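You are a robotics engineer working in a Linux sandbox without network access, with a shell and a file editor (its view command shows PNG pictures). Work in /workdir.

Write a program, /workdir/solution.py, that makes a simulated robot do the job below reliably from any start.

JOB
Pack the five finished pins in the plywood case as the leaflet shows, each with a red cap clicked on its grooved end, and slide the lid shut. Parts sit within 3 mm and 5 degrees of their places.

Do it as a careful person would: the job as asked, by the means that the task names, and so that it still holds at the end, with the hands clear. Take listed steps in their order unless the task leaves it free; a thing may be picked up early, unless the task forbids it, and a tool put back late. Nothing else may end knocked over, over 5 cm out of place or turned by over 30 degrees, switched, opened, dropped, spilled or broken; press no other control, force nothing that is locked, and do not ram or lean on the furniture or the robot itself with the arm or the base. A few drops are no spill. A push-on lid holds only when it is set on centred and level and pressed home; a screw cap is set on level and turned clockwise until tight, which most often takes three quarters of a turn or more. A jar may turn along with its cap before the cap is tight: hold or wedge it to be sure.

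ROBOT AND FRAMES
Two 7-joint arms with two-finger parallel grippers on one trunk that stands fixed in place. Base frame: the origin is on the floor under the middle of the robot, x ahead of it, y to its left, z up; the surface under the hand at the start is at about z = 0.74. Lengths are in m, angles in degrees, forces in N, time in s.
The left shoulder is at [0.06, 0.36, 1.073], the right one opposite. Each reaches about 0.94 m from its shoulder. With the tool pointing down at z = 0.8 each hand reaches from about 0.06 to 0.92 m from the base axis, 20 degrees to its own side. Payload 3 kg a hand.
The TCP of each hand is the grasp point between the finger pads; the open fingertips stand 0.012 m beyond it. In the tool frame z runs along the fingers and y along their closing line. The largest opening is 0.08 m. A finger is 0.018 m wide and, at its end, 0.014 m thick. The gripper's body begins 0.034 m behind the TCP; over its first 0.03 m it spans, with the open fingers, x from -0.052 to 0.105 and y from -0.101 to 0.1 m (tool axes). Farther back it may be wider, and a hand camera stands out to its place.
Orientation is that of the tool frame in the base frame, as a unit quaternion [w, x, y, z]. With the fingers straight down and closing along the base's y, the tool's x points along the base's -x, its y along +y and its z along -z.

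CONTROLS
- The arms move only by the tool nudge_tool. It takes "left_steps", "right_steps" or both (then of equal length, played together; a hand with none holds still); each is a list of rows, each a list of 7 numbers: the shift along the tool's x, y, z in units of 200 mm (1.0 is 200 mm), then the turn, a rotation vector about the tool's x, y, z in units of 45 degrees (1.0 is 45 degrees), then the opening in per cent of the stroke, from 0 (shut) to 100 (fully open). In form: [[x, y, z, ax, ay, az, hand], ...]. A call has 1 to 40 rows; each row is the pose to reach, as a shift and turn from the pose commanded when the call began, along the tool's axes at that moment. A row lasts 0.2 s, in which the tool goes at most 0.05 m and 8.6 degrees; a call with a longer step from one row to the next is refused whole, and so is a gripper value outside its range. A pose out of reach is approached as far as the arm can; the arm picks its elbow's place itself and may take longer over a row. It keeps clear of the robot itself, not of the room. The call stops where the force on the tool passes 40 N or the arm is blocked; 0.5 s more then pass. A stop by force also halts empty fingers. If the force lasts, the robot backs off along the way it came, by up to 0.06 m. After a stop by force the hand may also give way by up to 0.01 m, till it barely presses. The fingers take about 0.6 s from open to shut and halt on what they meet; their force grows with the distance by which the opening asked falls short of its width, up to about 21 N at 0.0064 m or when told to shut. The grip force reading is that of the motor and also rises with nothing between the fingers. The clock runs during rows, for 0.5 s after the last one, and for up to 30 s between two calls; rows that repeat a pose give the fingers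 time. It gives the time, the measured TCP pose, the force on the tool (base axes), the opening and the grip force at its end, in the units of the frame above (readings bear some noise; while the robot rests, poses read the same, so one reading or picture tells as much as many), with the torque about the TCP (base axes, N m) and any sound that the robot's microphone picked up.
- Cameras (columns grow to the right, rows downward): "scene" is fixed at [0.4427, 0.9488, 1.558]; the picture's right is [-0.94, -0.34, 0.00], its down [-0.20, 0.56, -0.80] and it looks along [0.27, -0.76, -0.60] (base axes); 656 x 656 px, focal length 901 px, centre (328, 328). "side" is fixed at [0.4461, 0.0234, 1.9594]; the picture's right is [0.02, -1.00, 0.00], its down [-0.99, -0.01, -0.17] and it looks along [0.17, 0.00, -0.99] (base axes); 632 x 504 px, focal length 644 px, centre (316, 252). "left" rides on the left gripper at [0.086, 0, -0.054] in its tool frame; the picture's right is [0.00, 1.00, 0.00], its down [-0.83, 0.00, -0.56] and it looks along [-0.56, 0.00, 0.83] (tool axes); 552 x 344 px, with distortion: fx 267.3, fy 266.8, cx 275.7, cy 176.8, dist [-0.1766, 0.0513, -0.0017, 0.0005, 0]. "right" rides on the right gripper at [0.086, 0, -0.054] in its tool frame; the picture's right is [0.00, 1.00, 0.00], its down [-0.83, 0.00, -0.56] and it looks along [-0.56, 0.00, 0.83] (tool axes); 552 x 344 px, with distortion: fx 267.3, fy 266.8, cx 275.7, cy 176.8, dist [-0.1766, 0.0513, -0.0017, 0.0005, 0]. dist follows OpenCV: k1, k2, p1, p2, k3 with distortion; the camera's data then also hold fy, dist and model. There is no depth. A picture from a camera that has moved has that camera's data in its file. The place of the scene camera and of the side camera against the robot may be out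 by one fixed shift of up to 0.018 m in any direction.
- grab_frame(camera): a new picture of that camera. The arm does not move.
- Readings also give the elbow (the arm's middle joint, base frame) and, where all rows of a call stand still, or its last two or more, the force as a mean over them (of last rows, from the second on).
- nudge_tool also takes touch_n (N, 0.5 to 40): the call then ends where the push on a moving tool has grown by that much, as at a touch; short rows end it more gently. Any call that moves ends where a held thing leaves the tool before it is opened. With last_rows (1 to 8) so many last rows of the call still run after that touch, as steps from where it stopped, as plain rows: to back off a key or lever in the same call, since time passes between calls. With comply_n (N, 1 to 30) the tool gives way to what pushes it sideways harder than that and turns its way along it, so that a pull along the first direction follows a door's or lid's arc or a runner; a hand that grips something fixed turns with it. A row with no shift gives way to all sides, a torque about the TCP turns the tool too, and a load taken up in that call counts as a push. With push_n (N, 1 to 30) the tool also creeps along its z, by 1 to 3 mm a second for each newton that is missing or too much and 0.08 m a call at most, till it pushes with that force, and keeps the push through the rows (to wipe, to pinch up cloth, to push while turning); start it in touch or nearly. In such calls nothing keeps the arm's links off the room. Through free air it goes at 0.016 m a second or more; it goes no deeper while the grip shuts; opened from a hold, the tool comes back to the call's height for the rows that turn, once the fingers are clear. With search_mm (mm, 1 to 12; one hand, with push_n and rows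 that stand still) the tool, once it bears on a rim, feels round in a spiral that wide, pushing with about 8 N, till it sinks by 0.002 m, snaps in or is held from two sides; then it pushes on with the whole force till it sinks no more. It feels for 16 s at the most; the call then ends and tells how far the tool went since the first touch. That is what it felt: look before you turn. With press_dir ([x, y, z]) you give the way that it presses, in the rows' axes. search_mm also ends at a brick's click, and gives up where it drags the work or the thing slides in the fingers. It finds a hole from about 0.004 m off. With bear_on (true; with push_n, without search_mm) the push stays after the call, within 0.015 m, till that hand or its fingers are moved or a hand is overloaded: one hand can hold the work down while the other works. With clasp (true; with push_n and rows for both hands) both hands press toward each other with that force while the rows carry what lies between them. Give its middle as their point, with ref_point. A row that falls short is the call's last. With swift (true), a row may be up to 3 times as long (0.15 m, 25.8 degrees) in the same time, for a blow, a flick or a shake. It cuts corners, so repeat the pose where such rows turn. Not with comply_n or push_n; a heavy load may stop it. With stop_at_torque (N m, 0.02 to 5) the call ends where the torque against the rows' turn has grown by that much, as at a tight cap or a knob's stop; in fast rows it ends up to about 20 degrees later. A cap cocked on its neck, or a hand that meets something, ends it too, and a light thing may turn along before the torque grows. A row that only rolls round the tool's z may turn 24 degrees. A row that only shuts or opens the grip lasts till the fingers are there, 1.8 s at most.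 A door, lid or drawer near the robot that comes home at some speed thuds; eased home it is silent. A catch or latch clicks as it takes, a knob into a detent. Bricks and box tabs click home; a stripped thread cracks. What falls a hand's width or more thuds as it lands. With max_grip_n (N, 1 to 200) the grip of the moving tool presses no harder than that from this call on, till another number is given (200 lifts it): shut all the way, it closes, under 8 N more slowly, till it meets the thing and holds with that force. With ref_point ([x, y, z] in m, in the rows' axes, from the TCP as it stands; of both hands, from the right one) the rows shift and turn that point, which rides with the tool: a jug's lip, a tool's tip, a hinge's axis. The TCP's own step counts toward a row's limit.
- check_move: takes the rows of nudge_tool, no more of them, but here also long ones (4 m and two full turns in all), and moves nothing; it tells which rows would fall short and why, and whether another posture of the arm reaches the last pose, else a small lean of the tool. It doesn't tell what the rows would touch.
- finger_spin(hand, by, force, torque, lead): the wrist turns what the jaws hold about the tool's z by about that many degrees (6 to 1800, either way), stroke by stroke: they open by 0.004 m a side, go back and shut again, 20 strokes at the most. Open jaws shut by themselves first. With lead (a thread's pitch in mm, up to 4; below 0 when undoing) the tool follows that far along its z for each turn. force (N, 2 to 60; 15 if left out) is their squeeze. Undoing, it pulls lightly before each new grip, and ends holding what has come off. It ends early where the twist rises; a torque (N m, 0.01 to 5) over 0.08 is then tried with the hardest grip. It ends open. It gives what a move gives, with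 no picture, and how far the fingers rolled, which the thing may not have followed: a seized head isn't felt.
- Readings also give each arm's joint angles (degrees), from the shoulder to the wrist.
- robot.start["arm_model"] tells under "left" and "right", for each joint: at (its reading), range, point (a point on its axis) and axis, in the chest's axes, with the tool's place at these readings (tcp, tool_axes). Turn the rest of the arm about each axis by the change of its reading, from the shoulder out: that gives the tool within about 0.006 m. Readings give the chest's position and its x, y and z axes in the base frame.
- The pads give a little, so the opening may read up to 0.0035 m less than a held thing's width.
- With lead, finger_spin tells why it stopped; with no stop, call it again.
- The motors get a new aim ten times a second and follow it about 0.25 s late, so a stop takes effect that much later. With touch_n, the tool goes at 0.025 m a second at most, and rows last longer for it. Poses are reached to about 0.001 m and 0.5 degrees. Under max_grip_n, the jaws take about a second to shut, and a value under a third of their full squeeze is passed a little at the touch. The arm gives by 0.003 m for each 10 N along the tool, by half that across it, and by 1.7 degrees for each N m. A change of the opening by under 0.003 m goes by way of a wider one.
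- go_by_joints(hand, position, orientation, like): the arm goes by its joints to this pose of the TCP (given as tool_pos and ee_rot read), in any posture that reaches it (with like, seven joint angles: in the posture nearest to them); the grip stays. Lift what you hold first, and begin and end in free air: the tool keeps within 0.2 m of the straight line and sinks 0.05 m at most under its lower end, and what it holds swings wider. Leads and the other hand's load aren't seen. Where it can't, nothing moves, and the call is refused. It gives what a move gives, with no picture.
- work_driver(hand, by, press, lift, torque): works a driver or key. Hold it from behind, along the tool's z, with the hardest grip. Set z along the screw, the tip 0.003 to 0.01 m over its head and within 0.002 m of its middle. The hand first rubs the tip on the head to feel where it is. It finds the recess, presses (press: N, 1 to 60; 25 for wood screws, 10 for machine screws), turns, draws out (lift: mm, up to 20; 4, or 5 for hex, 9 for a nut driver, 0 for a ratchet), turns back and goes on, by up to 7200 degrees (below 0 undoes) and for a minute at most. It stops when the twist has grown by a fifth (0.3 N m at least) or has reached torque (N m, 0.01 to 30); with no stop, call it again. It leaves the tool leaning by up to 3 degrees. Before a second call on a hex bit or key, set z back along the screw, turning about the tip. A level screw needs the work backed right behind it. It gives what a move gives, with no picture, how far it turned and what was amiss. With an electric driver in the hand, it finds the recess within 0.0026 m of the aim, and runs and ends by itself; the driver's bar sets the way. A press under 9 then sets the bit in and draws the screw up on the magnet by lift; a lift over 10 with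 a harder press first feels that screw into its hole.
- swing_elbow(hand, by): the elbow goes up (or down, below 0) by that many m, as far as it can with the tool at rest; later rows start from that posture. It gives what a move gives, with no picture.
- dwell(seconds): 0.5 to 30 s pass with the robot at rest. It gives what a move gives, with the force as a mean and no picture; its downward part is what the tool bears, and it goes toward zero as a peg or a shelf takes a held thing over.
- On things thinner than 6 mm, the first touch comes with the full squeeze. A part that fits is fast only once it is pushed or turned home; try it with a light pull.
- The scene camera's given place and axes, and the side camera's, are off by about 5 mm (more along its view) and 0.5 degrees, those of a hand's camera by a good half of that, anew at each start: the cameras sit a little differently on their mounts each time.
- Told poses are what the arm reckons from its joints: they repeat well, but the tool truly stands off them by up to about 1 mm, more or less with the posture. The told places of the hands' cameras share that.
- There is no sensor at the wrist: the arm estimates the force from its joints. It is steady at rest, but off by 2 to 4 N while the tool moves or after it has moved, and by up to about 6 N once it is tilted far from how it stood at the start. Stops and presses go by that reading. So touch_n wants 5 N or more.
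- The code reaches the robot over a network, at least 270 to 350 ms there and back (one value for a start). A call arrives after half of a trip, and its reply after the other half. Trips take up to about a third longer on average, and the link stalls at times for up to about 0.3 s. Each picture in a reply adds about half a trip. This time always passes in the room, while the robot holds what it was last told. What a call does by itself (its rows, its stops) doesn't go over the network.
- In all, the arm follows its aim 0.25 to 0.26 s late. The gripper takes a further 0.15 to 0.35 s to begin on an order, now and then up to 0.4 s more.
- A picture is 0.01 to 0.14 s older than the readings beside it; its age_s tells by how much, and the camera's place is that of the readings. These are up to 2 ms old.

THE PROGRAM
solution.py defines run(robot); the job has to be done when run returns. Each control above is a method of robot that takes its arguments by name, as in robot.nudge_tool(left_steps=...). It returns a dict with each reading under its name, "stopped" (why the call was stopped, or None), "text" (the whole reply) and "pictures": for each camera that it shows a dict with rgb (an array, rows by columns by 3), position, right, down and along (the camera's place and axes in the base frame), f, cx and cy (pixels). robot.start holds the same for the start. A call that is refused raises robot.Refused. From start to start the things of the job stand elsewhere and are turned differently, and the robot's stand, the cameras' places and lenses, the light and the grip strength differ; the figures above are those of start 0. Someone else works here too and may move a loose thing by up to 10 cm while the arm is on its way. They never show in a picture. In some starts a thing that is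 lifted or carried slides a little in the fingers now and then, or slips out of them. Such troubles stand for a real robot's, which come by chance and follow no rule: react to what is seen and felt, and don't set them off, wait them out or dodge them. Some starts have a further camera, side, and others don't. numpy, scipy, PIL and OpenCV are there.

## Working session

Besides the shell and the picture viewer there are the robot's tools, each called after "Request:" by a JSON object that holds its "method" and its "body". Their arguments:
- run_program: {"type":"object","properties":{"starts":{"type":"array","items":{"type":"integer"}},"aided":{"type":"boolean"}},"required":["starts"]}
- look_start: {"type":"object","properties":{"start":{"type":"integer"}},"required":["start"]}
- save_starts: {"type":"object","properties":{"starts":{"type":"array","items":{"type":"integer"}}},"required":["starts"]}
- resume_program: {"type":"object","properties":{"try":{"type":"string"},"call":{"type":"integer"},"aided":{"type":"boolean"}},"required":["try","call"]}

Start 0 reads:
time_s: 0.0
left_tool_pos: [0.3389, 0.6741, 0.9955]
left_ee_rot: [0.0, 0.0, 1.0, 0.0]
left_contact_force: [0.0, 0.0, 0.0]
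left_ft_torque: [0.0, 0.0, 0.0]
left_width: 0.08
left_gripper_force: 0.1
left_joint angles: [-49.3, -16.0, 1.0, 148.2, 0.4, 47.7, -48.6]
left_elbow: [0.056, 0.3529, 1.399]
right_tool_pos: [0.5596, -0.2351, 1.0261]
right_ee_rot: [0.0, 0.0, 1.0, 0.0]
right_contact_force: [0.0, 0.0, 0.0]
right_ft_torque: [0.0, 0.0, 0.0]
right_width: 0.08
right_gripper_force: 0.0
right_joint angles: [9.3, -2.6, 4.7, 128.7, 0.3, 53.9, 13.9]
right_elbow: [0.1261, -0.3419, 1.3921]
chest position: [0.0, -0.0, 1.073]
chest axes: [[1.0, 0.0, 0.0], [0.0, 1.0, 0.0], [0.0, 0.0, 1.0]]
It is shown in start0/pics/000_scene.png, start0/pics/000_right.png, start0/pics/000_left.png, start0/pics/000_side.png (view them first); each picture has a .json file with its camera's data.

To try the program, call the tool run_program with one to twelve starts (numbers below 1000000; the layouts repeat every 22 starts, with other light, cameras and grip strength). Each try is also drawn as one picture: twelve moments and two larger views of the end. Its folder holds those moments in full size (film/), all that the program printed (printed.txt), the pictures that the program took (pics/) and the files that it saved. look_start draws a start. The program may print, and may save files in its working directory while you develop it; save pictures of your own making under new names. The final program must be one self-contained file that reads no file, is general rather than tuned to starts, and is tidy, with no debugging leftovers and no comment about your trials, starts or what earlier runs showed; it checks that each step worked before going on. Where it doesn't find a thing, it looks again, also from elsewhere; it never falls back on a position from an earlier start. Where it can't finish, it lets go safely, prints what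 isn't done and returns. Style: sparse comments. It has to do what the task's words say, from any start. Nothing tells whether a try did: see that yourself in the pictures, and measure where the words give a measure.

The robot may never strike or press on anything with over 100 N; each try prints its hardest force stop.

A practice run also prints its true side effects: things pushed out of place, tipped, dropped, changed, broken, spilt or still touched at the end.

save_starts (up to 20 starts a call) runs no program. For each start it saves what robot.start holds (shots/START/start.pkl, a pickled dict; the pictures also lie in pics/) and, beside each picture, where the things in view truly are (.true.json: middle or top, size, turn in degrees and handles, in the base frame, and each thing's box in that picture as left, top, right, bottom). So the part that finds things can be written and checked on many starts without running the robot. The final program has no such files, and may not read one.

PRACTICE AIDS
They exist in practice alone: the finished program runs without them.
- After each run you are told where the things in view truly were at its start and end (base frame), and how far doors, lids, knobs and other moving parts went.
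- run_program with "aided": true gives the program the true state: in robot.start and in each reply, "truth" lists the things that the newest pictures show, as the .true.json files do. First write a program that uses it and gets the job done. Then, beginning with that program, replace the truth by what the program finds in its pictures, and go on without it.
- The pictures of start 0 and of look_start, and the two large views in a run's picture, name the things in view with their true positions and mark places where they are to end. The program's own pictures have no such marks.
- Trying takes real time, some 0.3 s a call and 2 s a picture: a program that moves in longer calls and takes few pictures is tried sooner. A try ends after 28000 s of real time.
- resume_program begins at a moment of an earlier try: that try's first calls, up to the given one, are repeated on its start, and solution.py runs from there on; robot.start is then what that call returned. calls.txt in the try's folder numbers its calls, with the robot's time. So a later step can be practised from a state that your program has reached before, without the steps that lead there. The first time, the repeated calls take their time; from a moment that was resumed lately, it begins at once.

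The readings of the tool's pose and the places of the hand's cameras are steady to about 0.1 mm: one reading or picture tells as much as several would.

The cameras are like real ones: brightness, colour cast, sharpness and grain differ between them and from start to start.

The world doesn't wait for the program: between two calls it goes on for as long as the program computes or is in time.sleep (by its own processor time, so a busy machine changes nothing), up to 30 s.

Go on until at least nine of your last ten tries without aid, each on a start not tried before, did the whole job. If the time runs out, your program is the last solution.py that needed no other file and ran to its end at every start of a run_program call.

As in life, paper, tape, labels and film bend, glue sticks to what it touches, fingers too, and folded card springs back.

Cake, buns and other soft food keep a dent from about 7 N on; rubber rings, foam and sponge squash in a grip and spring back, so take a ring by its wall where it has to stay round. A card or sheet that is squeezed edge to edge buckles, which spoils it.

```bash
cd /workdir; ls -laR . | head -50; nproc; free -g; python3 -c "import cv2, scipy, numpy; print(cv2.__version__, scipy.__version__, numpy.__version__)"; python3 --version
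```

```text
.:
total 16
drwxr-xr-x  4 agent agent 4096 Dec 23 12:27 .
drwxr-xr-x 22 root  root  4096 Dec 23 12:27 ..
drwxr-xr-x  2 agent agent 4096 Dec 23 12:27 pics
drwxr-xr-x  3 agent agent 4096 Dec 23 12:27 start0

./pics:
total 8
drwxr-xr-x 2 agent agent 4096 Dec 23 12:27 .
drwxr-xr-x 4 agent agent 4096 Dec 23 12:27 ..

./start0:
total 12
drwxr-xr-x 3 agent agent 4096 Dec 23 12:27 .
drwxr-xr-x 4 agent agent 4096 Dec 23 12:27 ..
drwxr-xr-x 2 agent agent 4096 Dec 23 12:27 pics

./start0/pics:
total 1480
drwxr-xr-x 2 agent agent   4096 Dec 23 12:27 .
drwxr-xr-x 3 agent agent   4096 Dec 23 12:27 ..
-rw-r--r-- 1 agent agent    274 Jan  1  1970 000_left.json
-rw-r--r-- 1 agent agent 236711 Jan  1  1970 000_left.png
-rw-r--r-- 1 agent agent    276 Jan  1  1970 000_right.json
-rw-r--r-- 1 agent agent 223762 Jan  1  1970 000_right.png
-rw-r--r-- 1 agent agent    197 Jan  1  1970 000_scene.json
-rw-r--r-- 1 agent agent 581191 Jan  1  1970 000_scene.png
-rw-r--r-- 1 agent agent    195 Jan  1  1970 000_side.json
-rw-r--r-- 1 agent agent 445189 Jan  1  1970 000_side.png
2
               total        used        free      shared  buff/cache   available
Mem:               3           0           3           0           0           3
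Swap:              0           0           0
4.12.0 1.16.1 2.3.5
Python 3.13.15
```

View /workdir/start0/pics/000_scene.png

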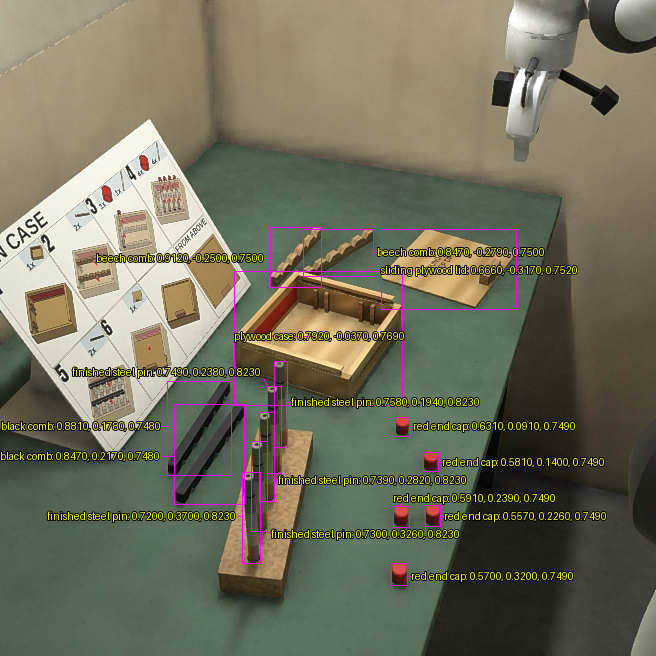

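View /workdir/start0/pics/000_right.png

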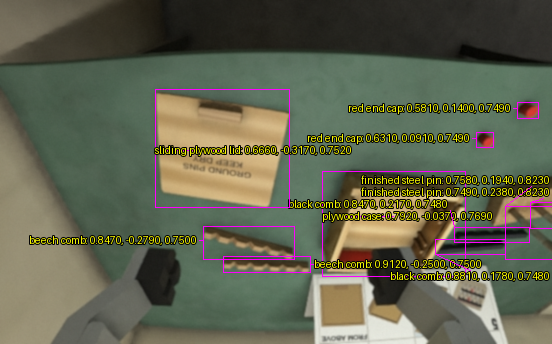

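View /workdir/start0/pics/000_left.png

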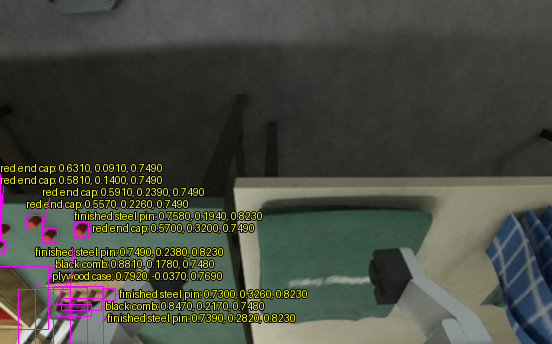

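View /workdir/start0/pics/000_side.png

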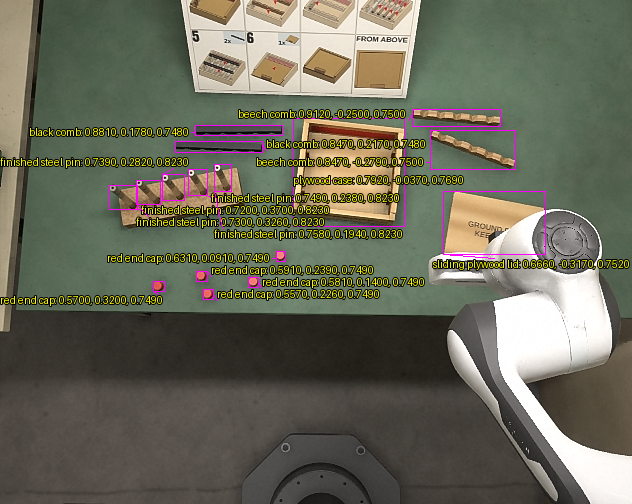

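Request:
{"method": "save_starts", "body": {"starts": [0,1,2,3,4,5,6,7,8,9,10,11,12,13,14,15,16,17,18,19]}}

```text
shots/0: start.pkl, pics/000_scene.true.json, pics/000_right.true.json, pics/000_left.true.json, pics/000_side.true.json
shots/1: start.pkl, pics/000_scene.true.json, pics/000_right.true.json, pics/000_left.true.json, pics/000_side.true.json
shots/2: start.pkl, pics/000_scene.true.json, pics/000_right.true.json, pics/000_left.true.json, pics/000_side.true.json
shots/3: start.pkl, pics/000_scene.true.json, pics/000_right.true.json, pics/000_left.true.json, pics/000_side.true.json
shots/4: start.pkl, pics/000_scene.true.json, pics/000_right.true.json, pics/000_left.true.json, pics/000_side.true.json
shots/5: start.pkl, pics/000_scene.true.json, pics/000_right.true.json, pics/000_left.true.json, pics/000_side.true.json
shots/6: start.pkl, pics/000_scene.true.json, pics/000_right.true.json, pics/000_left.true.json, pics/000_side.true.json
shots/7: start.pkl, pics/000_scene.true.json, pics/000_right.true.json, pics/000_left.true.json, pics/000_side.true.json
shots/8: start.pkl, pics/000_scene.true.json, pics/000_right.true.json, pics/000_left.true.json, pics/000_side.true.json
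shots/9: start.pkl, pics/000_scene.true.json, pics/000_right.true.json, pics/000_left.true.json, pics/000_side.true.json
shots/10: start.pkl, pics/000_scene.true.json, pics/000_right.true.json, pics/000_left.true.json, pics/000_side.true.json
shots/11: start.pkl, pics/000_scene.true.json, pics/000_right.true.json, pics/000_left.true.json, pics/000_side.true.json
shots/12: start.pkl, pics/000_scene.true.json, pics/000_right.true.json, pics/000_left.true.json, pics/000_side.true.json
shots/13: start.pkl, pics/000_scene.true.json, pics/000_right.true.json, pics/000_left.true.json, pics/000_side.true.json
shots/14: start.pkl, pics/000_scene.true.json, pics/000_right.true.json, pics/000_left.true.json, pics/000_side.true.json
shots/15: start.pkl, pics/000_scene.true.json, pics/000_right.true.json, pics/000_left.true.json, pics/000_side.true.json
shots/16: start.pkl, pics/000_scene.true.json, pics/000_right.true.json, pics/000_left.true.json, pics/000_side.true.json
shots/17: start.pkl, pics/000_scene.true.json, pics/000_right.true.json, pics/000_left.true.json, pics/000_side.true.json
shots/18: start.pkl, pics/000_scene.true.json, pics/000_right.true.json, pics/000_left.true.json, pics/000_side.true.json
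shots/19: start.pkl, pics/000_scene.true.json, pics/000_right.true.json, pics/000_left.true.json, pics/000_side.true.json
```

```bash
cd /workdir; cat start0/pics/*.json; ls -R shots | head -60
```

```text
{"position": [0.2535, 0.6743, 1.0497], "right": [0.0006, 1.0, 0.0006], "down": [0.8263, -0.0009, 0.5632], "along": [0.5632, 0.0002, -0.8263], "f": 267.3, "cx": 275.7, "cy": 176.8, "fy": 266.8, "dist": [-0.1766, 0.0513, -0.0017, 0.0005, 0], "model": "radial", "age_s": 0.027}{"position": [0.4736, -0.2348, 1.0795], "right": [0.0012, 1.0, -0.0001], "down": [0.8266, -0.001, 0.5628], "along": [0.5628, -0.0008, -0.8266], "f": 267.3, "cx": 275.7, "cy": 176.8, "fy": 266.8, "dist": [-0.1766, 0.0513, -0.0017, 0.0005, 0], "model": "radial", "age_s": 0.037}{"position": [0.4427, 0.9488, 1.558], "right": [-0.9422, -0.335, 0.0], "down": [-0.1999, 0.5622, -0.8024], "along": [0.2688, -0.7561, -0.5967], "f": 901.2, "cx": 328.0, "cy": 328.0, "age_s": 0.016}{"position": [0.4461, 0.0234, 1.9594], "right": [0.0152, -0.9999, 0.0], "down": [-0.986, -0.015, -0.1659], "along": [0.1658, 0.0025, -0.9862], "f": 644.5, "cx": 316.0, "cy": 252.0, "age_s": 0.03}shots:
0
1
10
11
12
13
14
15
16
17
18
19
2
3
4
5
6
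7
8
9

shots/0:
pics
start.pkl

shots/0/pics:
000_left.json
000_left.png
000_left.true.json
000_right.json
000_right.png
000_right.true.json
000_scene.json
000_scene.png
000_scene.true.json
000_side.json
000_side.png
000_side.true.json

shots/1:
pics
start.pkl

shots/1/pics:
000_left.json
000_left.png
000_left.true.json
000_right.json
000_right.png
000_right.true.json
000_scene.json
000_scene.png
000_scene.true.json
000_side.json
000_side.png
000_side.true.json

shots/10:
pics
```

```bash
cd /workdir; cat shots/0/pics/000_side.true.json; echo; python3 -c "
import pickle
d=pickle.load(open('shots/0/start.pkl','rb'))
for k,v in d.items():
    if k=='pictures':
        for c,p in v.items():
            print(c,{kk:(vv.shape if kk=='rgb' else vv) for kk,vv in p.items()})
    else: print(k,repr(v))
"
```

```text
{"time_s": 0.0, "things": [{"name": "plywood case", "centre": [0.792, -0.037, 0.769], "size": [0.19, 0.176, 0.058], "yaw": -96.0, "tilt": 0, "foot_top_z": [0.74, 0.798], "box": [293, 118, 404, 226]}, {"name": "beech comb", "centre": [0.912, -0.25, 0.75], "size": [0.169, 0.012, 0.02], "yaw": -95.0, "tilt": 0, "foot_top_z": [0.74, 0.76], "box": [412, 109, 500, 126]}, {"name": "black comb", "centre": [0.847, 0.217, 0.748], "size": [0.169, 0.012, 0.017], "yaw": -91.0, "tilt": 0, "foot_top_z": [0.74, 0.757], "box": [175, 141, 262, 152]}, {"name": "beech comb", "centre": [0.847, -0.279, 0.75], "size": [0.169, 0.012, 0.02], "yaw": -111.0, "tilt": 0, "foot_top_z": [0.74, 0.76], "box": [430, 130, 515, 169]}, {"name": "black comb", "centre": [0.881, 0.178, 0.748], "size": [0.169, 0.012, 0.017], "yaw": -89.0, "tilt": 0, "foot_top_z": [0.74, 0.757], "box": [195, 125, 282, 135]}, {"name": "finished steel pin", "centre": [0.72, 0.37, 0.823], "size": [0.012, 0.012, 0.15], "yaw": -78.0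, "tilt": 0, "foot_top_z": [0.748, 0.898], "box": [109, 185, 137, 209]}, {"name": "finished steel pin", "centre": [0.73, 0.326, 0.823], "size": [0.012, 0.012, 0.15], "yaw": -78.0, "tilt": 0, "foot_top_z": [0.748, 0.898], "box": [136, 180, 160, 204]}, {"name": "finished steel pin", "centre": [0.739, 0.282, 0.823], "size": [0.012, 0.012, 0.15], "yaw": -78.0, "tilt": 0, "foot_top_z": [0.748, 0.898], "box": [162, 174, 184, 200]}, {"name": "finished steel pin", "centre": [0.749, 0.238, 0.823], "size": [0.012, 0.012, 0.15], "yaw": -78.0, "tilt": 0, "foot_top_z": [0.748, 0.898], "box": [188, 169, 207, 195]}, {"name": "finished steel pin", "centre": [0.758, 0.194, 0.823], "size": [0.012, 0.012, 0.15], "yaw": -78.0, "tilt": 0, "foot_top_z": [0.748, 0.898], "box": [214, 164, 231, 191]}, {"name": "sliding plywood lid", "centre": [0.666, -0.317, 0.752], "size": [0.179, 0.167, 0.024], "yaw": -100.0, "tilt": 0, "foot_top_z": [0.74, 0.764], "box": [443, 191, 545, 254]}, {"name": "red end cap", "centre": [0.57, 0.32, 0.749], "size": [0.017, 0.017, 0.018], "yaw": -119.0, "tilt": 0, "foot_top_z": [0.74, 0.758], "box": [153, 281, 164, 291]}, {"name": "red end cap", "centre": [0.557, 0.226, 0.749], "size": [0.017, 0.017, 0.018], "yaw": -90.0, "tilt": 0, "foot_top_z": [0.74, 0.758], "box": [203, 289, 213, 299]}, {"name": "red end cap", "centre": [0.591, 0.239, 0.749], "size": [0.017, 0.017, 0.018], "yaw": -77.0, "tilt": 0, "foot_top_z": [0.74, 0.758], "box": [196, 271, 207, 281]}, {"name": "red end cap", "centre": [0.581, 0.14, 0.749], "size": [0.017, 0.017, 0.018], "yaw": -96.0, "tilt": 0, "foot_top_z": [0.74, 0.758], "box": [248, 277, 258, 287]}, {"name": "red end cap", "centre": [0.631, 0.091, 0.749], "size": [0.017, 0.017, 0.018], "yaw": -105.0, "tilt": 0, "foot_top_z": [0.74, 0.758], "box":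 [276, 251, 285, 261]}]}
stopped None
text 'time_s: 0.0\nleft_tool_pos: [0.3389, 0.6741, 0.9955]\nleft_ee_rot: [0.0, 0.0, 1.0, 0.0]\nleft_contact_force: [0.0, 0.0, 0.0]\nleft_ft_torque: [0.0, 0.0, 0.0]\nleft_width: 0.08\nleft_gripper_force: 0.1\nleft_joint angles: [-49.3, -16.0, 1.0, 148.2, 0.4, 47.7, -48.6]\nleft_elbow: [0.056, 0.3529, 1.399]\nright_tool_pos: [0.5596, -0.2351, 1.0261]\nright_ee_rot: [0.0, 0.0, 1.0, 0.0]\nright_contact_force: [0.0, 0.0, 0.0]\nright_ft_torque: [0.0, 0.0, 0.0]\nright_width: 0.08\nright_gripper_force: 0.0\nright_joint angles: [9.3, -2.6, 4.7, 128.7, 0.3, 53.9, 13.9]\nright_elbow: [0.1261, -0.3419, 1.3921]\nchest position: [0.0, -0.0, 1.073]\nchest axes: [[1.0, 0.0, 0.0], [0.0, 1.0, 0.0], [0.0, 0.0, 1.0]]'
time_s 0.0
left_tool_pos [0.3389, 0.6741, 0.9955]
left_ee_rot [0.0, 0.0, 1.0, 0.0]
left_contact_force [0.0, 0.0, 0.0]
left_ft_torque [0.0, 0.0, 0.0]
left_width 0.08
left_gripper_force 0.1
left_joint angles [-49.3, -16.0, 1.0, 148.2, 0.4, 47.7, -48.6]
left_elbow [0.056, 0.3529, 1.399]
right_tool_pos [0.5596, -0.2351, 1.0261]
right_ee_rot [0.0, 0.0, 1.0, 0.0]
right_contact_force [0.0, 0.0, 0.0]
right_ft_torque [0.0, 0.0, 0.0]
right_width 0.08
right_gripper_force 0.0
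right_joint angles [9.3, -2.6, 4.7, 128.7, 0.3, 53.9, 13.9]
right_elbow [0.1261, -0.3419, 1.3921]
chest position [0.0, -0.0, 1.073]
chest axes [[1.0, 0.0, 0.0], [0.0, 1.0, 0.0], [0.0, 0.0, 1.0]]
scene {'position': array([0.4427, 0.9488, 1.558 ]), 'right': array([-0.9422, -0.335 ,  0.    ]), 'down': array([-0.1999,  0.5622, -0.8024]), 'along': array([ 0.2688, -0.7561, -0.5967]), 'f': 901.2, 'cx': 328.0, 'cy': 328.0, 'age_s': 0.016, 'rgb': (656, 656, 3)}
right {'position': array([ 0.4736, -0.2348,  1.0795]), 'right': array([ 1.2e-03,  1.0e+00, -1.0e-04]), 'down': array([ 0.8266, -0.001 ,  0.5628]), 'along': array([ 5.628e-01, -8.000e-04, -8.266e-01]), 'f': 267.3, 'cx': 275.7, 'cy': 176.8, 'fy': 266.8, 'dist': array([-0.1766,  0.0513, -0.0017,  0.0005,  0.    ]), 'model': 'radial', 'age_s': 0.037, 'rgb': (344, 552, 3)}
left {'position': array([0.2535, 0.6743, 1.0497]), 'right': array([6.e-04, 1.e+00, 6.e-04]), 'down': array([ 0.8263, -0.0009,  0.5632]), 'along': array([ 5.632e-01,  2.000e-04, -8.263e-01]), 'f': 267.3, 'cx': 275.7, 'cy': 176.8, 'fy': 266.8, 'dist': array([-0.1766,  0.0513, -0.0017,  0.0005,  0.    ]), 'model': 'radial', 'age_s': 0.027, 'rgb': (344, 552, 3)}
side {'position': array([0.4461, 0.0234, 1.9594]), 'right': array([ 0.0152, -0.9999,  0.    ]), 'down': array([-0.986 , -0.015 , -0.1659]), 'along': array([ 0.1658,  0.0025, -0.9862]), 'f': 644.5, 'cx': 316.0, 'cy': 252.0, 'age_s': 0.03, 'rgb': (504, 632, 3)}
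arm_model {'left': {'at': [-49.33, -16.02, 0.95, 148.23, 0.36, 47.74, -48.63], 'range': [[-164.0, 164.0], [-99.0, 99.0], [-164.0, 164.0], [6.0, 174.0], [-164.0, 164.0], [-33.0, 179.0], [-209.0, 119.0]], 'point': [[0.06, 0.36, 0.0], [0.06, 0.36, 0.0], [0.0031, 0.2938, 0.3037], [0.0559, 0.3531, 0.3265], [0.2808, 0.6079, 0.1297], [0.2808, 0.6079, 0.1297], [0.339, 0.674, 0.0227]], 'axis': [[0.0, 0.0, -1.0], [-0.7584, 0.6517, 0.0], [0.1799, 0.2094, -0.9611], [-0.7479, 0.6638, 0.0046], [-0.4894, -0.5561, 0.6718], [-0.7507, 0.6606, -0.0001], [-0.0007, -0.0007, 1.0]], 'slides': [False, False, False, False, False, False, False], 'tcp': [0.3391, 0.6741, -0.0773], 'tool_axes': [[-1.0, -0.0004, -0.0007], [-0.0004, 1.0, 0.0007], [0.0007, 0.0007, -1.0]]}, 'right': {'at': [9.31, -2.63, 4.7, 128.68, 0.25, 53.94, 13.86], 'range': [[-164.0, 164.0], [-99.0, 99.0], [-164.0, 164.0], [6.0, 174.0], [-164.0, 164.0], [-33.0, 179.0], [-209.0, 119.0]], 'point': [[0.06, -0.36, 0.0], [0.06, -0.36, 0.0], [0.0457, -0.3623, 0.3157], [0.1257, -0.3424, 0.3194], [0.4741, -0.2561, 0.1601], [0.4741, -0.2561, 0.1601], [0.5596, -0.235, 0.0531]], 'axis': [[0.0, 0.0, 1.0], [-0.1618, 0.9868, 0.0], [-0.0452, -0.0074, 0.999], [-0.242, 0.9703, -0.0038], [0.7849, 0.1935, -0.5886], [-0.2395, 0.9709, -0.0002], [0.0001, -0.0002, -1.0]], 'slides': [False, False, False, False, False, False, False], 'tcp': [0.5596, -0.2351, -0.0469], 'tool_axes': [[-1.0, 0.0001, -0.0001], [0.0001, 1.0, -0.0002], [0.0001, -0.0002, -1.0]]}}
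```

Request:
{"method": "save_starts", "body": {"starts": [20,21,22,23,24,25,26,27,28,29,30,31,32,33,34,35,36,37,38,39]}}

```text
shots/20: start.pkl, pics/000_scene.true.json, pics/000_right.true.json, pics/000_left.true.json, pics/000_side.true.json
shots/21: start.pkl, pics/000_scene.true.json, pics/000_right.true.json, pics/000_left.true.json, pics/000_side.true.json
shots/22: start.pkl, pics/000_scene.true.json, pics/000_right.true.json, pics/000_left.true.json, pics/000_side.true.json
shots/23: start.pkl, pics/000_scene.true.json, pics/000_right.true.json, pics/000_left.true.json, pics/000_side.true.json
shots/24: start.pkl, pics/000_scene.true.json, pics/000_right.true.json, pics/000_left.true.json, pics/000_side.true.json
shots/25: start.pkl, pics/000_scene.true.json, pics/000_right.true.json, pics/000_left.true.json, pics/000_side.true.json
shots/26: start.pkl, pics/000_scene.true.json, pics/000_right.true.json, pics/000_left.true.json, pics/000_side.true.json
shots/27: start.pkl, pics/000_scene.true.json, pics/000_right.true.json, pics/000_left.true.json, pics/000_side.true.json
shots/28: start.pkl, pics/000_scene.true.json, pics/000_right.true.json, pics/000_left.true.json, pics/000_side.true.json
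shots/29: start.pkl, pics/000_scene.true.json, pics/000_right.true.json, pics/000_left.true.json, pics/000_side.true.json
shots/30: start.pkl, pics/000_scene.true.json, pics/000_right.true.json, pics/000_left.true.json, pics/000_side.true.json
shots/31: start.pkl, pics/000_scene.true.json, pics/000_right.true.json, pics/000_left.true.json, pics/000_side.true.json
shots/32: start.pkl, pics/000_scene.true.json, pics/000_right.true.json, pics/000_left.true.json, pics/000_side.true.json
shots/33: start.pkl, pics/000_scene.true.json, pics/000_right.true.json, pics/000_left.true.json, pics/000_side.true.json
shots/34: start.pkl, pics/000_scene.true.json, pics/000_right.true.json, pics/000_left.true.json, pics/000_side.true.json
shots/35: start.pkl, pics/000_scene.true.json, pics/000_right.true.json, pics/000_left.true.json, pics/000_side.true.json
shots/36: start.pkl, pics/000_scene.true.json, pics/000_right.true.json, pics/000_left.true.json, pics/000_side.true.json
shots/37: start.pkl, pics/000_scene.true.json, pics/000_right.true.json, pics/000_left.true.json, pics/000_side.true.json
shots/38: start.pkl, pics/000_scene.true.json, pics/000_right.true.json, pics/000_left.true.json, pics/000_side.true.json
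shots/39: start.pkl, pics/000_scene.true.json, pics/000_right.true.json, pics/000_left.true.json, pics/000_side.true.json
```

View /workdir/shots/0/pics/000_scene.png

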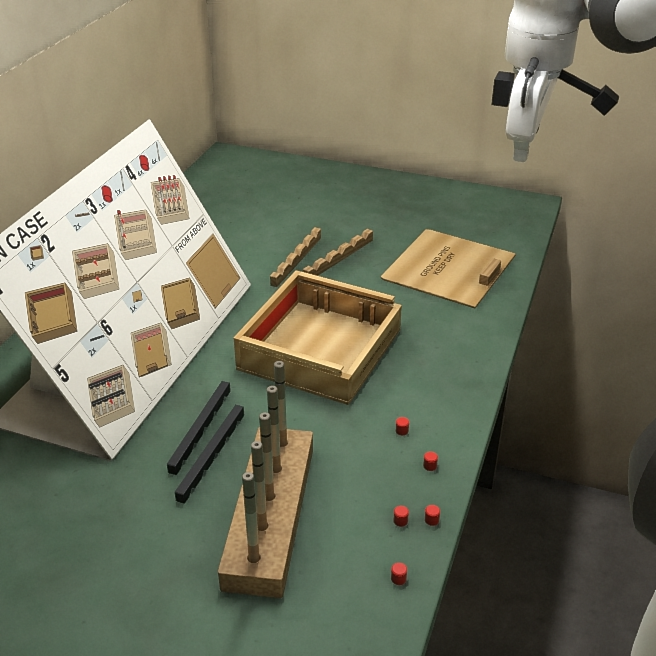

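```bash
cd /workdir; mkdir -p tools view; cat > tools/montage.py <<'E'
import sys,cv2,numpy as np
def montage(files,out,cols=4,w=480,labels=None):
    ims=[]
    for i,f in enumerate(files):
        im=cv2.imread(f) if isinstance(f,str) else f
        h=int(im.shape[0]*w/im.shape[1]); im=cv2.resize(im,(w,h),interpolation=cv2.INTER_AREA if w<im.shape[1] else cv2.INTER_CUBIC)
        lab=labels[i] if labels else (f if isinstance(f,str) else str(i))
        cv2.putText(im,lab[-32:],(4,14),0,0.45,(0,255,255),1); ims.append(im)
    H=max(i.shape[0] for i in ims)
    ims=[np.pad(i,((0,H-i.shape[0]),(0,0),(0,0))) for i in ims]
    while len(ims)%cols: ims.append(np.zeros_like(ims[0]))
    cv2.imwrite(out,np.vstack([np.hstack(ims[i:i+cols]) for i in range(0,len(ims),cols)]))
if __name__=='__main__':
    montage(sys.argv[4:],sys.argv[1],int(sys.argv[2]),int(sys.argv[3]))
E
python3 tools/montage.py view/a.png 4 480 $(for i in $(seq 1 12); do echo shots/$i/pics/000_scene.png; done)
python3 - <<'E'
import json,pickle,glob
for s in range(40):
    d=pickle.load(open(f'shots/{s}/start.pkl','rb'))
    th={}
    for f in glob.glob(f'shots/{s}/pics/*.true.json'):
        for t in json.load(open(f))['things']:
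            th[(t['name'],tuple(t['centre']))]=t
    print(s,list(d['pictures']),d['left_tool_pos'],d['right_tool_pos'],d['chest position'],len(th), d['pictures']['scene']['position'])
    if s<22:
      for n in ['plywood case','sliding plywood lid','beech comb','black comb','finished steel pin','red end cap']:
        print('   ',n[:12],[(*t['centre'][:2],t['yaw']) if n!='red end cap' else tuple(t['centre'][:2]) for k,t in th.items() if k[0]==n], [ (t['size'],t['foot_top_z']) for k,t in th.items() if k[0]==n][0] if s<3 else '')
    print('   other',set(k[0] for k in th)-set(['plywood case','sliding plywood lid','beech comb','black comb','finished steel pin','red end cap'])) if len(th)!=16 else 0
E
```

```text
0 ['scene', 'right', 'left', 'side'] [0.3389, 0.6741, 0.9955] [0.5596, -0.2351, 1.0261] [0.0, -0.0, 1.073] 16 [0.4427 0.9488 1.558 ]
    plywood case [(0.792, -0.037, -96.0)] ([0.19, 0.176, 0.058], [0.74, 0.798])
    sliding plyw [(0.666, -0.317, -100.0)] ([0.179, 0.167, 0.024], [0.74, 0.764])
    beech comb [(0.912, -0.25, -95.0), (0.847, -0.279, -111.0)] ([0.169, 0.012, 0.02], [0.74, 0.76])
    black comb [(0.847, 0.217, -91.0), (0.881, 0.178, -89.0)] ([0.169, 0.012, 0.017], [0.74, 0.757])
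    finished ste [(0.72, 0.37, -78.0), (0.73, 0.326, -78.0), (0.739, 0.282, -78.0), (0.749, 0.238, -78.0), (0.758, 0.194, -78.0)] ([0.012, 0.012, 0.15], [0.748, 0.898])
    red end cap [(0.57, 0.32), (0.557, 0.226), (0.591, 0.239), (0.581, 0.14), (0.631, 0.091)] ([0.017, 0.017, 0.018], [0.74, 0.758])
1 ['scene', 'right', 'left', 'side'] [0.4641, 0.2529, 1.0616] [0.5616, -0.2039, 1.0377] [-0.0001, 0.0, 1.0728] 16 [0.6192 1.0097 1.6971]
    plywood case [(0.751, -0.005, -105.0)] ([0.19, 0.176, 0.058], [0.74, 0.798])
    sliding plyw [(0.661, -0.351, -76.0)] ([0.179, 0.167, 0.024], [0.74, 0.764])
    beech comb [(0.789, -0.263, -87.0), (0.849, -0.267, -95.0)] ([0.169, 0.012, 0.02], [0.74, 0.76])
    black comb [(0.837, 0.239, -89.0), (0.919, 0.182, -115.0)] ([0.169, 0.012, 0.017], [0.74, 0.757])
    finished ste [(0.739, 0.336, -83.0), (0.744, 0.291, -83.0), (0.75, 0.246, -83.0), (0.755, 0.202, -83.0), (0.76, 0.157, -83.0)] ([0.012, 0.012, 0.15], [0.748, 0.898])
    red end cap [(0.555, 0.202), (0.607, 0.297), (0.558, 0.162), (0.66, 0.259), (0.594, 0.078)] ([0.017, 0.017, 0.018], [0.74, 0.758])
2 ['scene', 'right', 'left', 'side'] [0.5222, 0.2874, 1.0549] [0.5406, -0.1501, 1.0486] [-0.0002, -0.0, 1.0731] 16 [1.012  0.5679 1.5259]
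    plywood case [(0.75, -0.029, -82.0)] ([0.19, 0.176, 0.058], [0.74, 0.798])
    sliding plyw [(0.657, -0.329, -65.0)] ([0.179, 0.167, 0.024], [0.74, 0.764])
    beech comb [(0.877, -0.288, -85.0), (0.811, -0.281, -97.0)] ([0.169, 0.012, 0.02], [0.74, 0.76])
    black comb [(0.84, 0.199, -97.0), (0.923, 0.235, -112.0)] ([0.169, 0.012, 0.017], [0.74, 0.757])
    finished ste [(0.755, 0.339, -98.0), (0.75, 0.294, -98.0), (0.744, 0.25, -98.0), (0.738, 0.205, -98.0), (0.732, 0.161, -98.0)] ([0.012, 0.012, 0.15], [0.748, 0.898])
    red end cap [(0.576, 0.327), (0.628, 0.324), (0.559, 0.199), (0.588, 0.137), (0.648, 0.147)] ([0.017, 0.017, 0.018], [0.74, 0.758])
3 ['scene', 'right', 'left', 'side'] [0.5792, 0.292, 0.9952] [0.6463, -0.1742, 1.0145] [-0.0002, 0.0002, 1.0729] 16 [0.6669 0.7312 1.4842]
    plywood case [(0.785, -0.041, -85.0)] 
    sliding plyw [(0.642, -0.281, -92.0)] 
    beech comb [(0.79, -0.299, -89.0), (0.865, -0.248, -75.0)] 
    black comb [(0.836, 0.186, -83.0), (0.881, 0.212, -86.0)] 
    finished ste [(0.735, 0.314, -84.0), (0.74, 0.269, -84.0), (0.745, 0.224, -84.0), (0.75, 0.18, -84.0), (0.755, 0.135, -84.0)] 
    red end cap [(0.58, 0.256), (0.618, 0.327), (0.574, 0.176), (0.565, 0.113), (0.619, 0.191)] 
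4 ['scene', 'right', 'left', 'side'] [0.585, 0.2599, 1.0628] [0.5515, -0.1376, 0.9946] [0.0002, 0.0001, 1.073] 16 [0.8216 0.5095 1.5664]
    plywood case [(0.78, -0.031, -86.0)] 
    sliding plyw [(0.626, -0.323, -89.0)] 
    beech comb [(0.798, -0.233, -91.0), (0.898, -0.234, -61.0)] 
    black comb [(0.839, 0.193, -93.0), (0.895, 0.17, -73.0)] 
    finished ste [(0.77, 0.309, -110.0), (0.755, 0.266, -110.0), (0.739, 0.224, -110.0), (0.724, 0.182, -110.0), (0.708, 0.14, -110.0)] 
    red end cap [(0.557, 0.293), (0.576, 0.201), (0.605, 0.282), (0.633, 0.223), (0.613, 0.095)] 
5 ['scene', 'right', 'left', 'side'] [0.5409, 0.303, 1.0379] [0.5839, -0.1235, 1.0285] [0.0, 0.0001, 1.0731] 16 [0.5499 0.2551 1.7901]
    plywood case [(0.755, -0.014, -82.0)] 
    sliding plyw [(0.68, -0.323, -82.0)] 
    beech comb [(0.889, -0.251, -92.0), (0.833, -0.265, -108.0)] 
    black comb [(0.842, 0.245, -95.0), (0.886, 0.149, -95.0)] 
    finished ste [(0.744, 0.392, -83.0), (0.749, 0.347, -83.0), (0.754, 0.303, -83.0), (0.76, 0.258, -83.0), (0.765, 0.213, -83.0)] 
    red end cap [(0.674, 0.275), (0.589, 0.277), (0.595, 0.139), (0.572, 0.191), (0.568, 0.081)] 
6 ['scene', 'right', 'left', 'side'] [0.4611, 0.2506, 1.0166] [0.6099, -0.1995, 1.0041] [0.0001, 0.0001, 1.073] 16 [0.4041 0.4882 1.5708]
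    plywood case [(0.798, -0.045, -89.0)] 
    sliding plyw [(0.646, -0.347, -75.0)] 
    beech comb [(0.904, -0.251, -106.0), (0.795, -0.291, -88.0)] 
    black comb [(0.849, 0.226, -93.0), (0.919, 0.233, -67.0)] 
    finished ste [(0.757, 0.337, -84.0), (0.761, 0.292, -84.0), (0.766, 0.247, -84.0), (0.771, 0.202, -84.0), (0.776, 0.158, -84.0)] 
    red end cap [(0.557, 0.307), (0.685, 0.166), (0.585, 0.128), (0.588, 0.208), (0.592, 0.17)] 
7 ['scene', 'right', 'left', 'side'] [0.5534, 0.2647, 1.0705] [0.5962, -0.233, 1.0665] [-0.0, -0.0001, 1.0729] 16 [0.5977 1.0384 1.5503]
    plywood case [(0.754, 0.006, -82.0)] 
    sliding plyw [(0.688, -0.335, -91.0)] 
    beech comb [(0.888, -0.263, -92.0), (0.837, -0.271, -82.0)] 
    black comb [(0.842, 0.266, -88.0), (0.904, 0.202, -81.0)] 
    finished ste [(0.763, 0.381, -92.0), (0.762, 0.336, -92.0), (0.76, 0.291, -92.0), (0.758, 0.246, -92.0), (0.756, 0.201, -92.0)] 
    red end cap [(0.56, 0.284), (0.55, 0.202), (0.646, 0.254), (0.682, 0.158), (0.616, 0.144)] 
8 ['scene', 'right', 'left', 'side'] [0.5154, 0.2573, 1.0326] [0.6497, -0.1787, 1.0369] [0.0, -0.0001, 1.073] 16 [0.3523 0.818  1.7518]
    plywood case [(0.78, -0.042, -81.0)] 
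    sliding plyw [(0.671, -0.312, -79.0)] 
    beech comb [(0.8, -0.266, -95.0), (0.903, -0.279, -89.0)] 
    black comb [(0.846, 0.202, -84.0), (0.886, 0.193, -90.0)] 
    finished ste [(0.744, 0.306, -83.0), (0.749, 0.261, -83.0), (0.755, 0.217, -83.0), (0.76, 0.172, -83.0), (0.765, 0.127, -83.0)] 
    red end cap [(0.624, 0.333), (0.722, 0.362), (0.565, 0.173), (0.607, 0.088), (0.646, 0.173)] 
9 ['scene', 'right', 'left', 'side'] [0.4852, 0.3065, 1.0547] [0.6548, -0.133, 1.0494] [0.0002, -0.0001, 1.0728] 16 [0.3499 0.8105 1.2076]
    plywood case [(0.832, 0.0, -91.0)] 
    sliding plyw [(0.64, -0.317, -81.0)] 
    beech comb [(0.778, -0.215, -78.0), (0.843, -0.253, -98.0)] 
    black comb [(0.83, 0.217, -90.0), (0.894, 0.258, -91.0)] 
    finished ste [(0.697, 0.328, -86.0), (0.7, 0.283, -86.0), (0.703, 0.238, -86.0), (0.706, 0.193, -86.0), (0.709, 0.149, -86.0)] 
    red end cap [(0.576, 0.361), (0.588, 0.318), (0.559, 0.19), (0.608, 0.234), (0.704, 0.045)] 
10 ['scene', 'right', 'left', 'side'] [0.5841, 0.2517, 1.0261] [0.597, -0.156, 1.0656] [-0.0002, 0.0, 1.0729] 16 [0.0858 0.6017 1.162 ]
    plywood case [(0.791, -0.032, -90.0)] 
    sliding plyw [(0.643, -0.253, -95.0)] 
    beech comb [(0.806, -0.263, -86.0), (0.889, -0.269, -112.0)] 
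    black comb [(0.823, 0.24, -71.0), (0.937, 0.241, -88.0)] 
    finished ste [(0.719, 0.305, -89.0), (0.72, 0.26, -89.0), (0.72, 0.215, -89.0), (0.72, 0.17, -89.0), (0.721, 0.125, -89.0)] 
    red end cap [(0.583, 0.238), (0.626, 0.288), (0.584, 0.274), (0.555, 0.155), (0.555, 0.113)] 
11 ['scene', 'right', 'left', 'side'] [0.4535, 0.2656, 1.0381] [0.5309, -0.2183, 1.02] [0.0, -0.0001, 1.073] 16 [0.4052 0.6071 1.4723]
    plywood case [(0.789, -0.021, -106.0)] 
    sliding plyw [(0.655, -0.293, -108.0)] 
    beech comb [(0.797, -0.297, -92.0), (0.845, -0.273, -91.0)] 
    black comb [(0.847, 0.243, -87.0), (0.919, 0.207, -87.0)] 
    finished ste [(0.727, 0.335, -79.0), (0.735, 0.291, -79.0), (0.744, 0.247, -79.0), (0.753, 0.202, -79.0), (0.761, 0.158, -79.0)] 
    red end cap [(0.619, 0.349), (0.591, 0.282), (0.568, 0.222), (0.638, 0.213), (0.597, 0.089)] 
12 ['scene', 'right', 'left', 'side'] [0.5655, 0.2579, 0.9904] [0.5491, -0.1234, 1.0769] [-0.0001, -0.0002, 1.0729] 16 [0.4458 0.0337 1.7899]
    plywood case [(0.755, -0.026, -97.0)] 
    sliding plyw [(0.646, -0.302, -103.0)] 
    beech comb [(0.793, -0.25, -91.0), (0.889, -0.268, -79.0)] 
    black comb [(0.833, 0.251, -78.0), (0.898, 0.194, -83.0)] 
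    finished ste [(0.749, 0.314, -95.0), (0.745, 0.269, -95.0), (0.741, 0.224, -95.0), (0.737, 0.179, -95.0), (0.733, 0.134, -95.0)] 
    red end cap [(0.727, 0.384), (0.578, 0.316), (0.668, 0.278), (0.63, 0.194), (0.639, 0.127)] 
13 ['scene', 'right', 'left', 'side'] [0.5832, 0.2836, 1.0498] [0.6315, -0.2005, 1.0414] [0.0001, -0.0, 1.073] 16 [0.8385 0.5287 1.6117]
    plywood case [(0.787, -0.019, -121.0)] 
    sliding plyw [(0.683, -0.371, -93.0)] 
    beech comb [(0.882, -0.287, -87.0), (0.81, -0.294, -78.0)] 
    black comb [(0.802, 0.249, -77.0), (0.861, 0.258, -96.0)] 
    finished ste [(0.717, 0.364, -94.0), (0.714, 0.319, -94.0), (0.711, 0.274, -94.0), (0.709, 0.229, -94.0), (0.706, 0.184, -94.0)] 
    red end cap [(0.589, 0.315), (0.569, 0.261), (0.568, 0.181), (0.622, 0.097), (0.635, 0.133)] 
14 ['scene', 'right', 'left', 'side'] [0.6185, 0.252, 0.9957] [0.4942, -0.1975, 1.067] [0.0, 0.0, 1.0731] 16 [1.0384 0.7961 1.7811]
    plywood case [(0.781, -0.022, -118.0)] 
    sliding plyw [(0.657, -0.318, -80.0)] 
    beech comb [(0.782, -0.263, -92.0), (0.932, -0.261, -77.0)] 
    black comb [(0.852, 0.252, -89.0), (0.907, 0.217, -101.0)] 
    finished ste [(0.7, 0.338, -84.0), (0.705, 0.294, -84.0), (0.71, 0.249, -84.0), (0.715, 0.204, -84.0), (0.72, 0.159, -84.0)] 
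    red end cap [(0.678, 0.394), (0.563, 0.237), (0.55, 0.168), (0.627, 0.214), (0.626, 0.055)] 
15 ['scene', 'right', 'left', 'side'] [0.5316, 0.2815, 1.0573] [0.5015, -0.1209, 1.0367] [-0.0, 0.0, 1.0729] 16 [0.6965 0.7639 1.4087]
    plywood case [(0.752, -0.009, -93.0)] 
    sliding plyw [(0.659, -0.261, -84.0)] 
    beech comb [(0.802, -0.239, -89.0), (0.87, -0.289, -68.0)] 
    black comb [(0.81, 0.206, -101.0), (0.866, 0.27, -94.0)] 
    finished ste [(0.724, 0.316, -96.0), (0.719, 0.271, -96.0), (0.714, 0.227, -96.0), (0.71, 0.182, -96.0), (0.705, 0.137, -96.0)] 
    red end cap [(0.701, 0.411), (0.64, 0.286), (0.633, 0.118), (0.586, 0.218), (0.576, 0.084)] 
16 ['scene', 'right', 'left', 'side'] [0.4762, 0.2807, 0.9988] [0.5568, -0.1063, 1.0802] [0.0001, -0.0, 1.073] 16 [0.3902 0.8965 1.6975]
    plywood case [(0.793, -0.028, -112.0)] 
    sliding plyw [(0.67, -0.324, -83.0)] 
    beech comb [(0.802, -0.269, -89.0), (0.893, -0.25, -112.0)] 
    black comb [(0.915, 0.241, -94.0), (0.82, 0.246, -64.0)] 
    finished ste [(0.719, 0.351, -97.0), (0.713, 0.307, -97.0), (0.708, 0.262, -97.0), (0.703, 0.217, -97.0), (0.697, 0.173, -97.0)] 
    red end cap [(0.592, 0.269), (0.631, 0.316), (0.585, 0.23), (0.582, 0.153), (0.614, 0.195)] 
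17 ['scene', 'right', 'left', 'side'] [0.4712, 0.3008, 1.0479] [0.6396, -0.1876, 1.0409] [-0.0001, -0.0002, 1.0729] 16 [0.6702 0.6585 1.4919]
    plywood case [(0.809, -0.049, -89.0)] 
    sliding plyw [(0.642, -0.359, -98.0)] 
    beech comb [(0.673, -0.127, -108.0), (0.824, -0.255, -119.0)] 
    black comb [(0.818, 0.266, -83.0), (0.87, 0.156, -90.0)] 
    finished ste [(0.745, 0.3, -100.0), (0.737, 0.256, -100.0), (0.729, 0.211, -100.0), (0.72, 0.167, -100.0), (0.712, 0.123, -100.0)] 
    red end cap [(0.644, 0.358), (0.598, 0.236), (0.616, 0.293), (0.599, 0.071), (0.555, 0.095)] 
18 ['scene', 'right', 'left', 'side'] [0.5278, 0.2172, 1.052] [0.6382, -0.227, 1.0944] [0.0001, 0.0003, 1.0731] 16 [0.4228 1.0611 1.5502]
    plywood case [(0.777, -0.028, -99.0)] 
    sliding plyw [(0.643, -0.258, -90.0)] 
    beech comb [(0.784, -0.276, -91.0), (0.871, -0.292, -59.0)] 
    black comb [(0.84, 0.227, -86.0), (0.927, 0.236, -80.0)] 
    finished ste [(0.748, 0.301, -87.0), (0.751, 0.256, -87.0), (0.753, 0.211, -87.0), (0.756, 0.166, -87.0), (0.758, 0.121, -87.0)] 
    red end cap [(0.68, 0.299), (0.565, 0.26), (0.567, 0.166), (0.634, 0.251), (0.555, 0.082)] 
19 ['scene', 'right', 'left', 'side'] [0.5404, 0.3377, 1.0901] [0.6066, -0.1519, 1.0038] [-0.0002, -0.0001, 1.0729] 16 [0.8808 0.6329 1.5419]
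    plywood case [(0.763, -0.044, -82.0)] 
    sliding plyw [(0.632, -0.31, -88.0)] 
    beech comb [(0.79, -0.263, -88.0), (0.919, -0.218, -87.0)] 
    black comb [(0.829, 0.262, -104.0), (0.9, 0.198, -83.0)] 
    finished ste [(0.741, 0.364, -89.0), (0.742, 0.319, -89.0), (0.743, 0.274, -89.0), (0.744, 0.229, -89.0), (0.746, 0.184, -89.0)] 
    red end cap [(0.758, 0.424), (0.58, 0.308), (0.587, 0.113), (0.617, 0.24), (0.604, 0.021)] 
20 ['scene', 'right', 'left', 'side'] [0.5315, 0.3068, 1.0717] [0.605, -0.1555, 0.9911] [0.0, 0.0001, 1.0727] 16 [0.1111 1.099  1.1657]
    plywood case [(0.753, -0.026, -110.0)] 
    sliding plyw [(0.68, -0.325, -96.0)] 
    beech comb [(0.811, -0.246, -87.0), (0.848, -0.266, -89.0)] 
    black comb [(0.842, 0.211, -90.0), (0.931, 0.225, -105.0)] 
    finished ste [(0.763, 0.375, -88.0), (0.764, 0.33, -88.0), (0.766, 0.285, -88.0), (0.767, 0.24, -88.0), (0.768, 0.195, -88.0)] 
    red end cap [(0.688, 0.219), (0.585, 0.324), (0.627, 0.267), (0.635, 0.216), (0.608, 0.116)] 
21 ['scene', 'right', 'left', 'side'] [0.606, 0.2599, 1.0159] [0.5573, -0.2015, 0.9962] [-0.0, -0.0, 1.073] 16 [0.8108 0.5515 1.5572]
    plywood case [(0.81, -0.049, -89.0)] 
    sliding plyw [(0.656, -0.368, -73.0)] 
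    beech comb [(0.797, -0.25, -90.0), (0.852, -0.273, -72.0)] 
    black comb [(0.846, 0.232, -90.0), (0.891, 0.155, -101.0)] 
    finished ste [(0.765, 0.33, -105.0), (0.754, 0.287, -105.0), (0.742, 0.243, -105.0), (0.731, 0.2, -105.0), (0.72, 0.156, -105.0)] 
    red end cap [(0.589, 0.306), (0.556, 0.185), (0.598, 0.256), (0.647, 0.083), (0.596, 0.028)] 
22 ['scene', 'right', 'left', 'side'] [0.5019, 0.3097, 1.0682] [0.4885, -0.1979, 1.0718] [0.0, -0.0001, 1.0731] 16 [0.5781 0.671  1.4592]
23 ['scene', 'right', 'left', 'side'] [0.5572, 0.2899, 1.0566] [0.608, -0.178, 1.0198] [0.0001, -0.0, 1.073] 16 [0.6526 0.5483 1.6777]
24 ['scene', 'right', 'left', 'side'] [0.448, 0.2603, 1.0473] [0.5944, -0.1598, 1.0953] [-0.0, -0.0, 1.0731] 16 [0.3767 0.4545 1.6378]
25 ['scene', 'right', 'left', 'side'] [0.4913, 0.2821, 1.0783] [0.5914, -0.1222, 1.082] [-0.0001, -0.0001, 1.0731] 16 [0.5176 1.0667 1.5957]
26 ['scene', 'right', 'left', 'side'] [0.459, 0.2937, 1.099] [0.5932, -0.1844, 1.0146] [0.0, 0.0001, 1.073] 16 [0.584  0.4601 1.6227]
27 ['scene', 'right', 'left', 'side'] [0.5824, 0.2641, 1.0862] [0.5686, -0.1234, 1.0236] [0.0001, 0.0, 1.0728] 16 [0.3592 1.0461 1.5364]
28 ['scene', 'right', 'left', 'side'] [0.6084, 0.2788, 1.048] [0.5688, -0.1859, 1.0365] [0.0001, -0.0002, 1.073] 16 [0.7916 0.7314 1.358 ]
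29 ['scene', 'right', 'left', 'side'] [0.5404, 0.3538, 0.9948] [0.5384, -0.1109, 1.0627] [0.0, 0.0, 1.0731] 16 [0.5938 1.0246 1.573 ]
30 ['scene', 'right', 'left', 'side'] [0.5357, 0.3502, 1.0632] [0.624, -0.1806, 1.0176] [-0.0001, -0.0001, 1.073] 16 [0.9906 0.8175 1.7794]
31 ['scene', 'right', 'left', 'side'] [0.4703, 0.3185, 1.0314] [0.5573, -0.2189, 1.0743] [-0.0001, -0.0001, 1.0729] 16 [0.5007 0.8696 1.8377]
32 ['scene', 'right', 'left', 'side'] [0.4436, 0.2944, 1.0188] [0.5903, -0.1825, 1.0127] [0.0003, -0.0001, 1.073] 16 [0.3519 0.7559 1.2278]
33 ['scene', 'right', 'left', 'side'] [0.54, 0.2282, 1.0442] [0.5541, -0.1871, 1.0311] [-0.0001, -0.0, 1.073] 16 [0.2985 0.8061 1.7478]
34 ['scene', 'right', 'left', 'side'] [0.4532, 0.2522, 1.0235] [0.529, -0.1749, 1.0394] [0.0001, 0.0001, 1.0731] 16 [0.5186 0.648  1.5081]
35 ['scene', 'right', 'left', 'side'] [0.5625, 0.3218, 1.015] [0.5989, -0.2305, 1.0618] [-0.0, 0.0, 1.0729] 16 [1.0118 0.4841 1.576 ]
36 ['scene', 'right', 'left', 'side'] [0.5528, 0.2272, 1.0877] [0.6114, -0.1911, 1.0056] [0.0001, -0.0001, 1.0729] 16 [0.3528 1.0404 1.5071]
37 ['scene', 'right', 'left', 'side'] [0.5658, 0.2501, 1.0648] [0.566, -0.1897, 1.0018] [0.0, 0.0, 1.0731] 16 [0.9805 0.5639 1.5654]
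38 ['scene', 'right', 'left', 'side'] [0.4993, 0.262, 1.0214] [0.5241, -0.1915, 1.0817] [0.0001, 0.0001, 1.073] 16 [0.3562 0.7567 1.1787]
39 ['scene', 'right', 'left', 'side'] [0.486, 0.2863, 1.0018] [0.6398, -0.2616, 1.0888] [-0.0, 0.0, 1.0731] 16 [0.5369 0.5166 1.6264]
```

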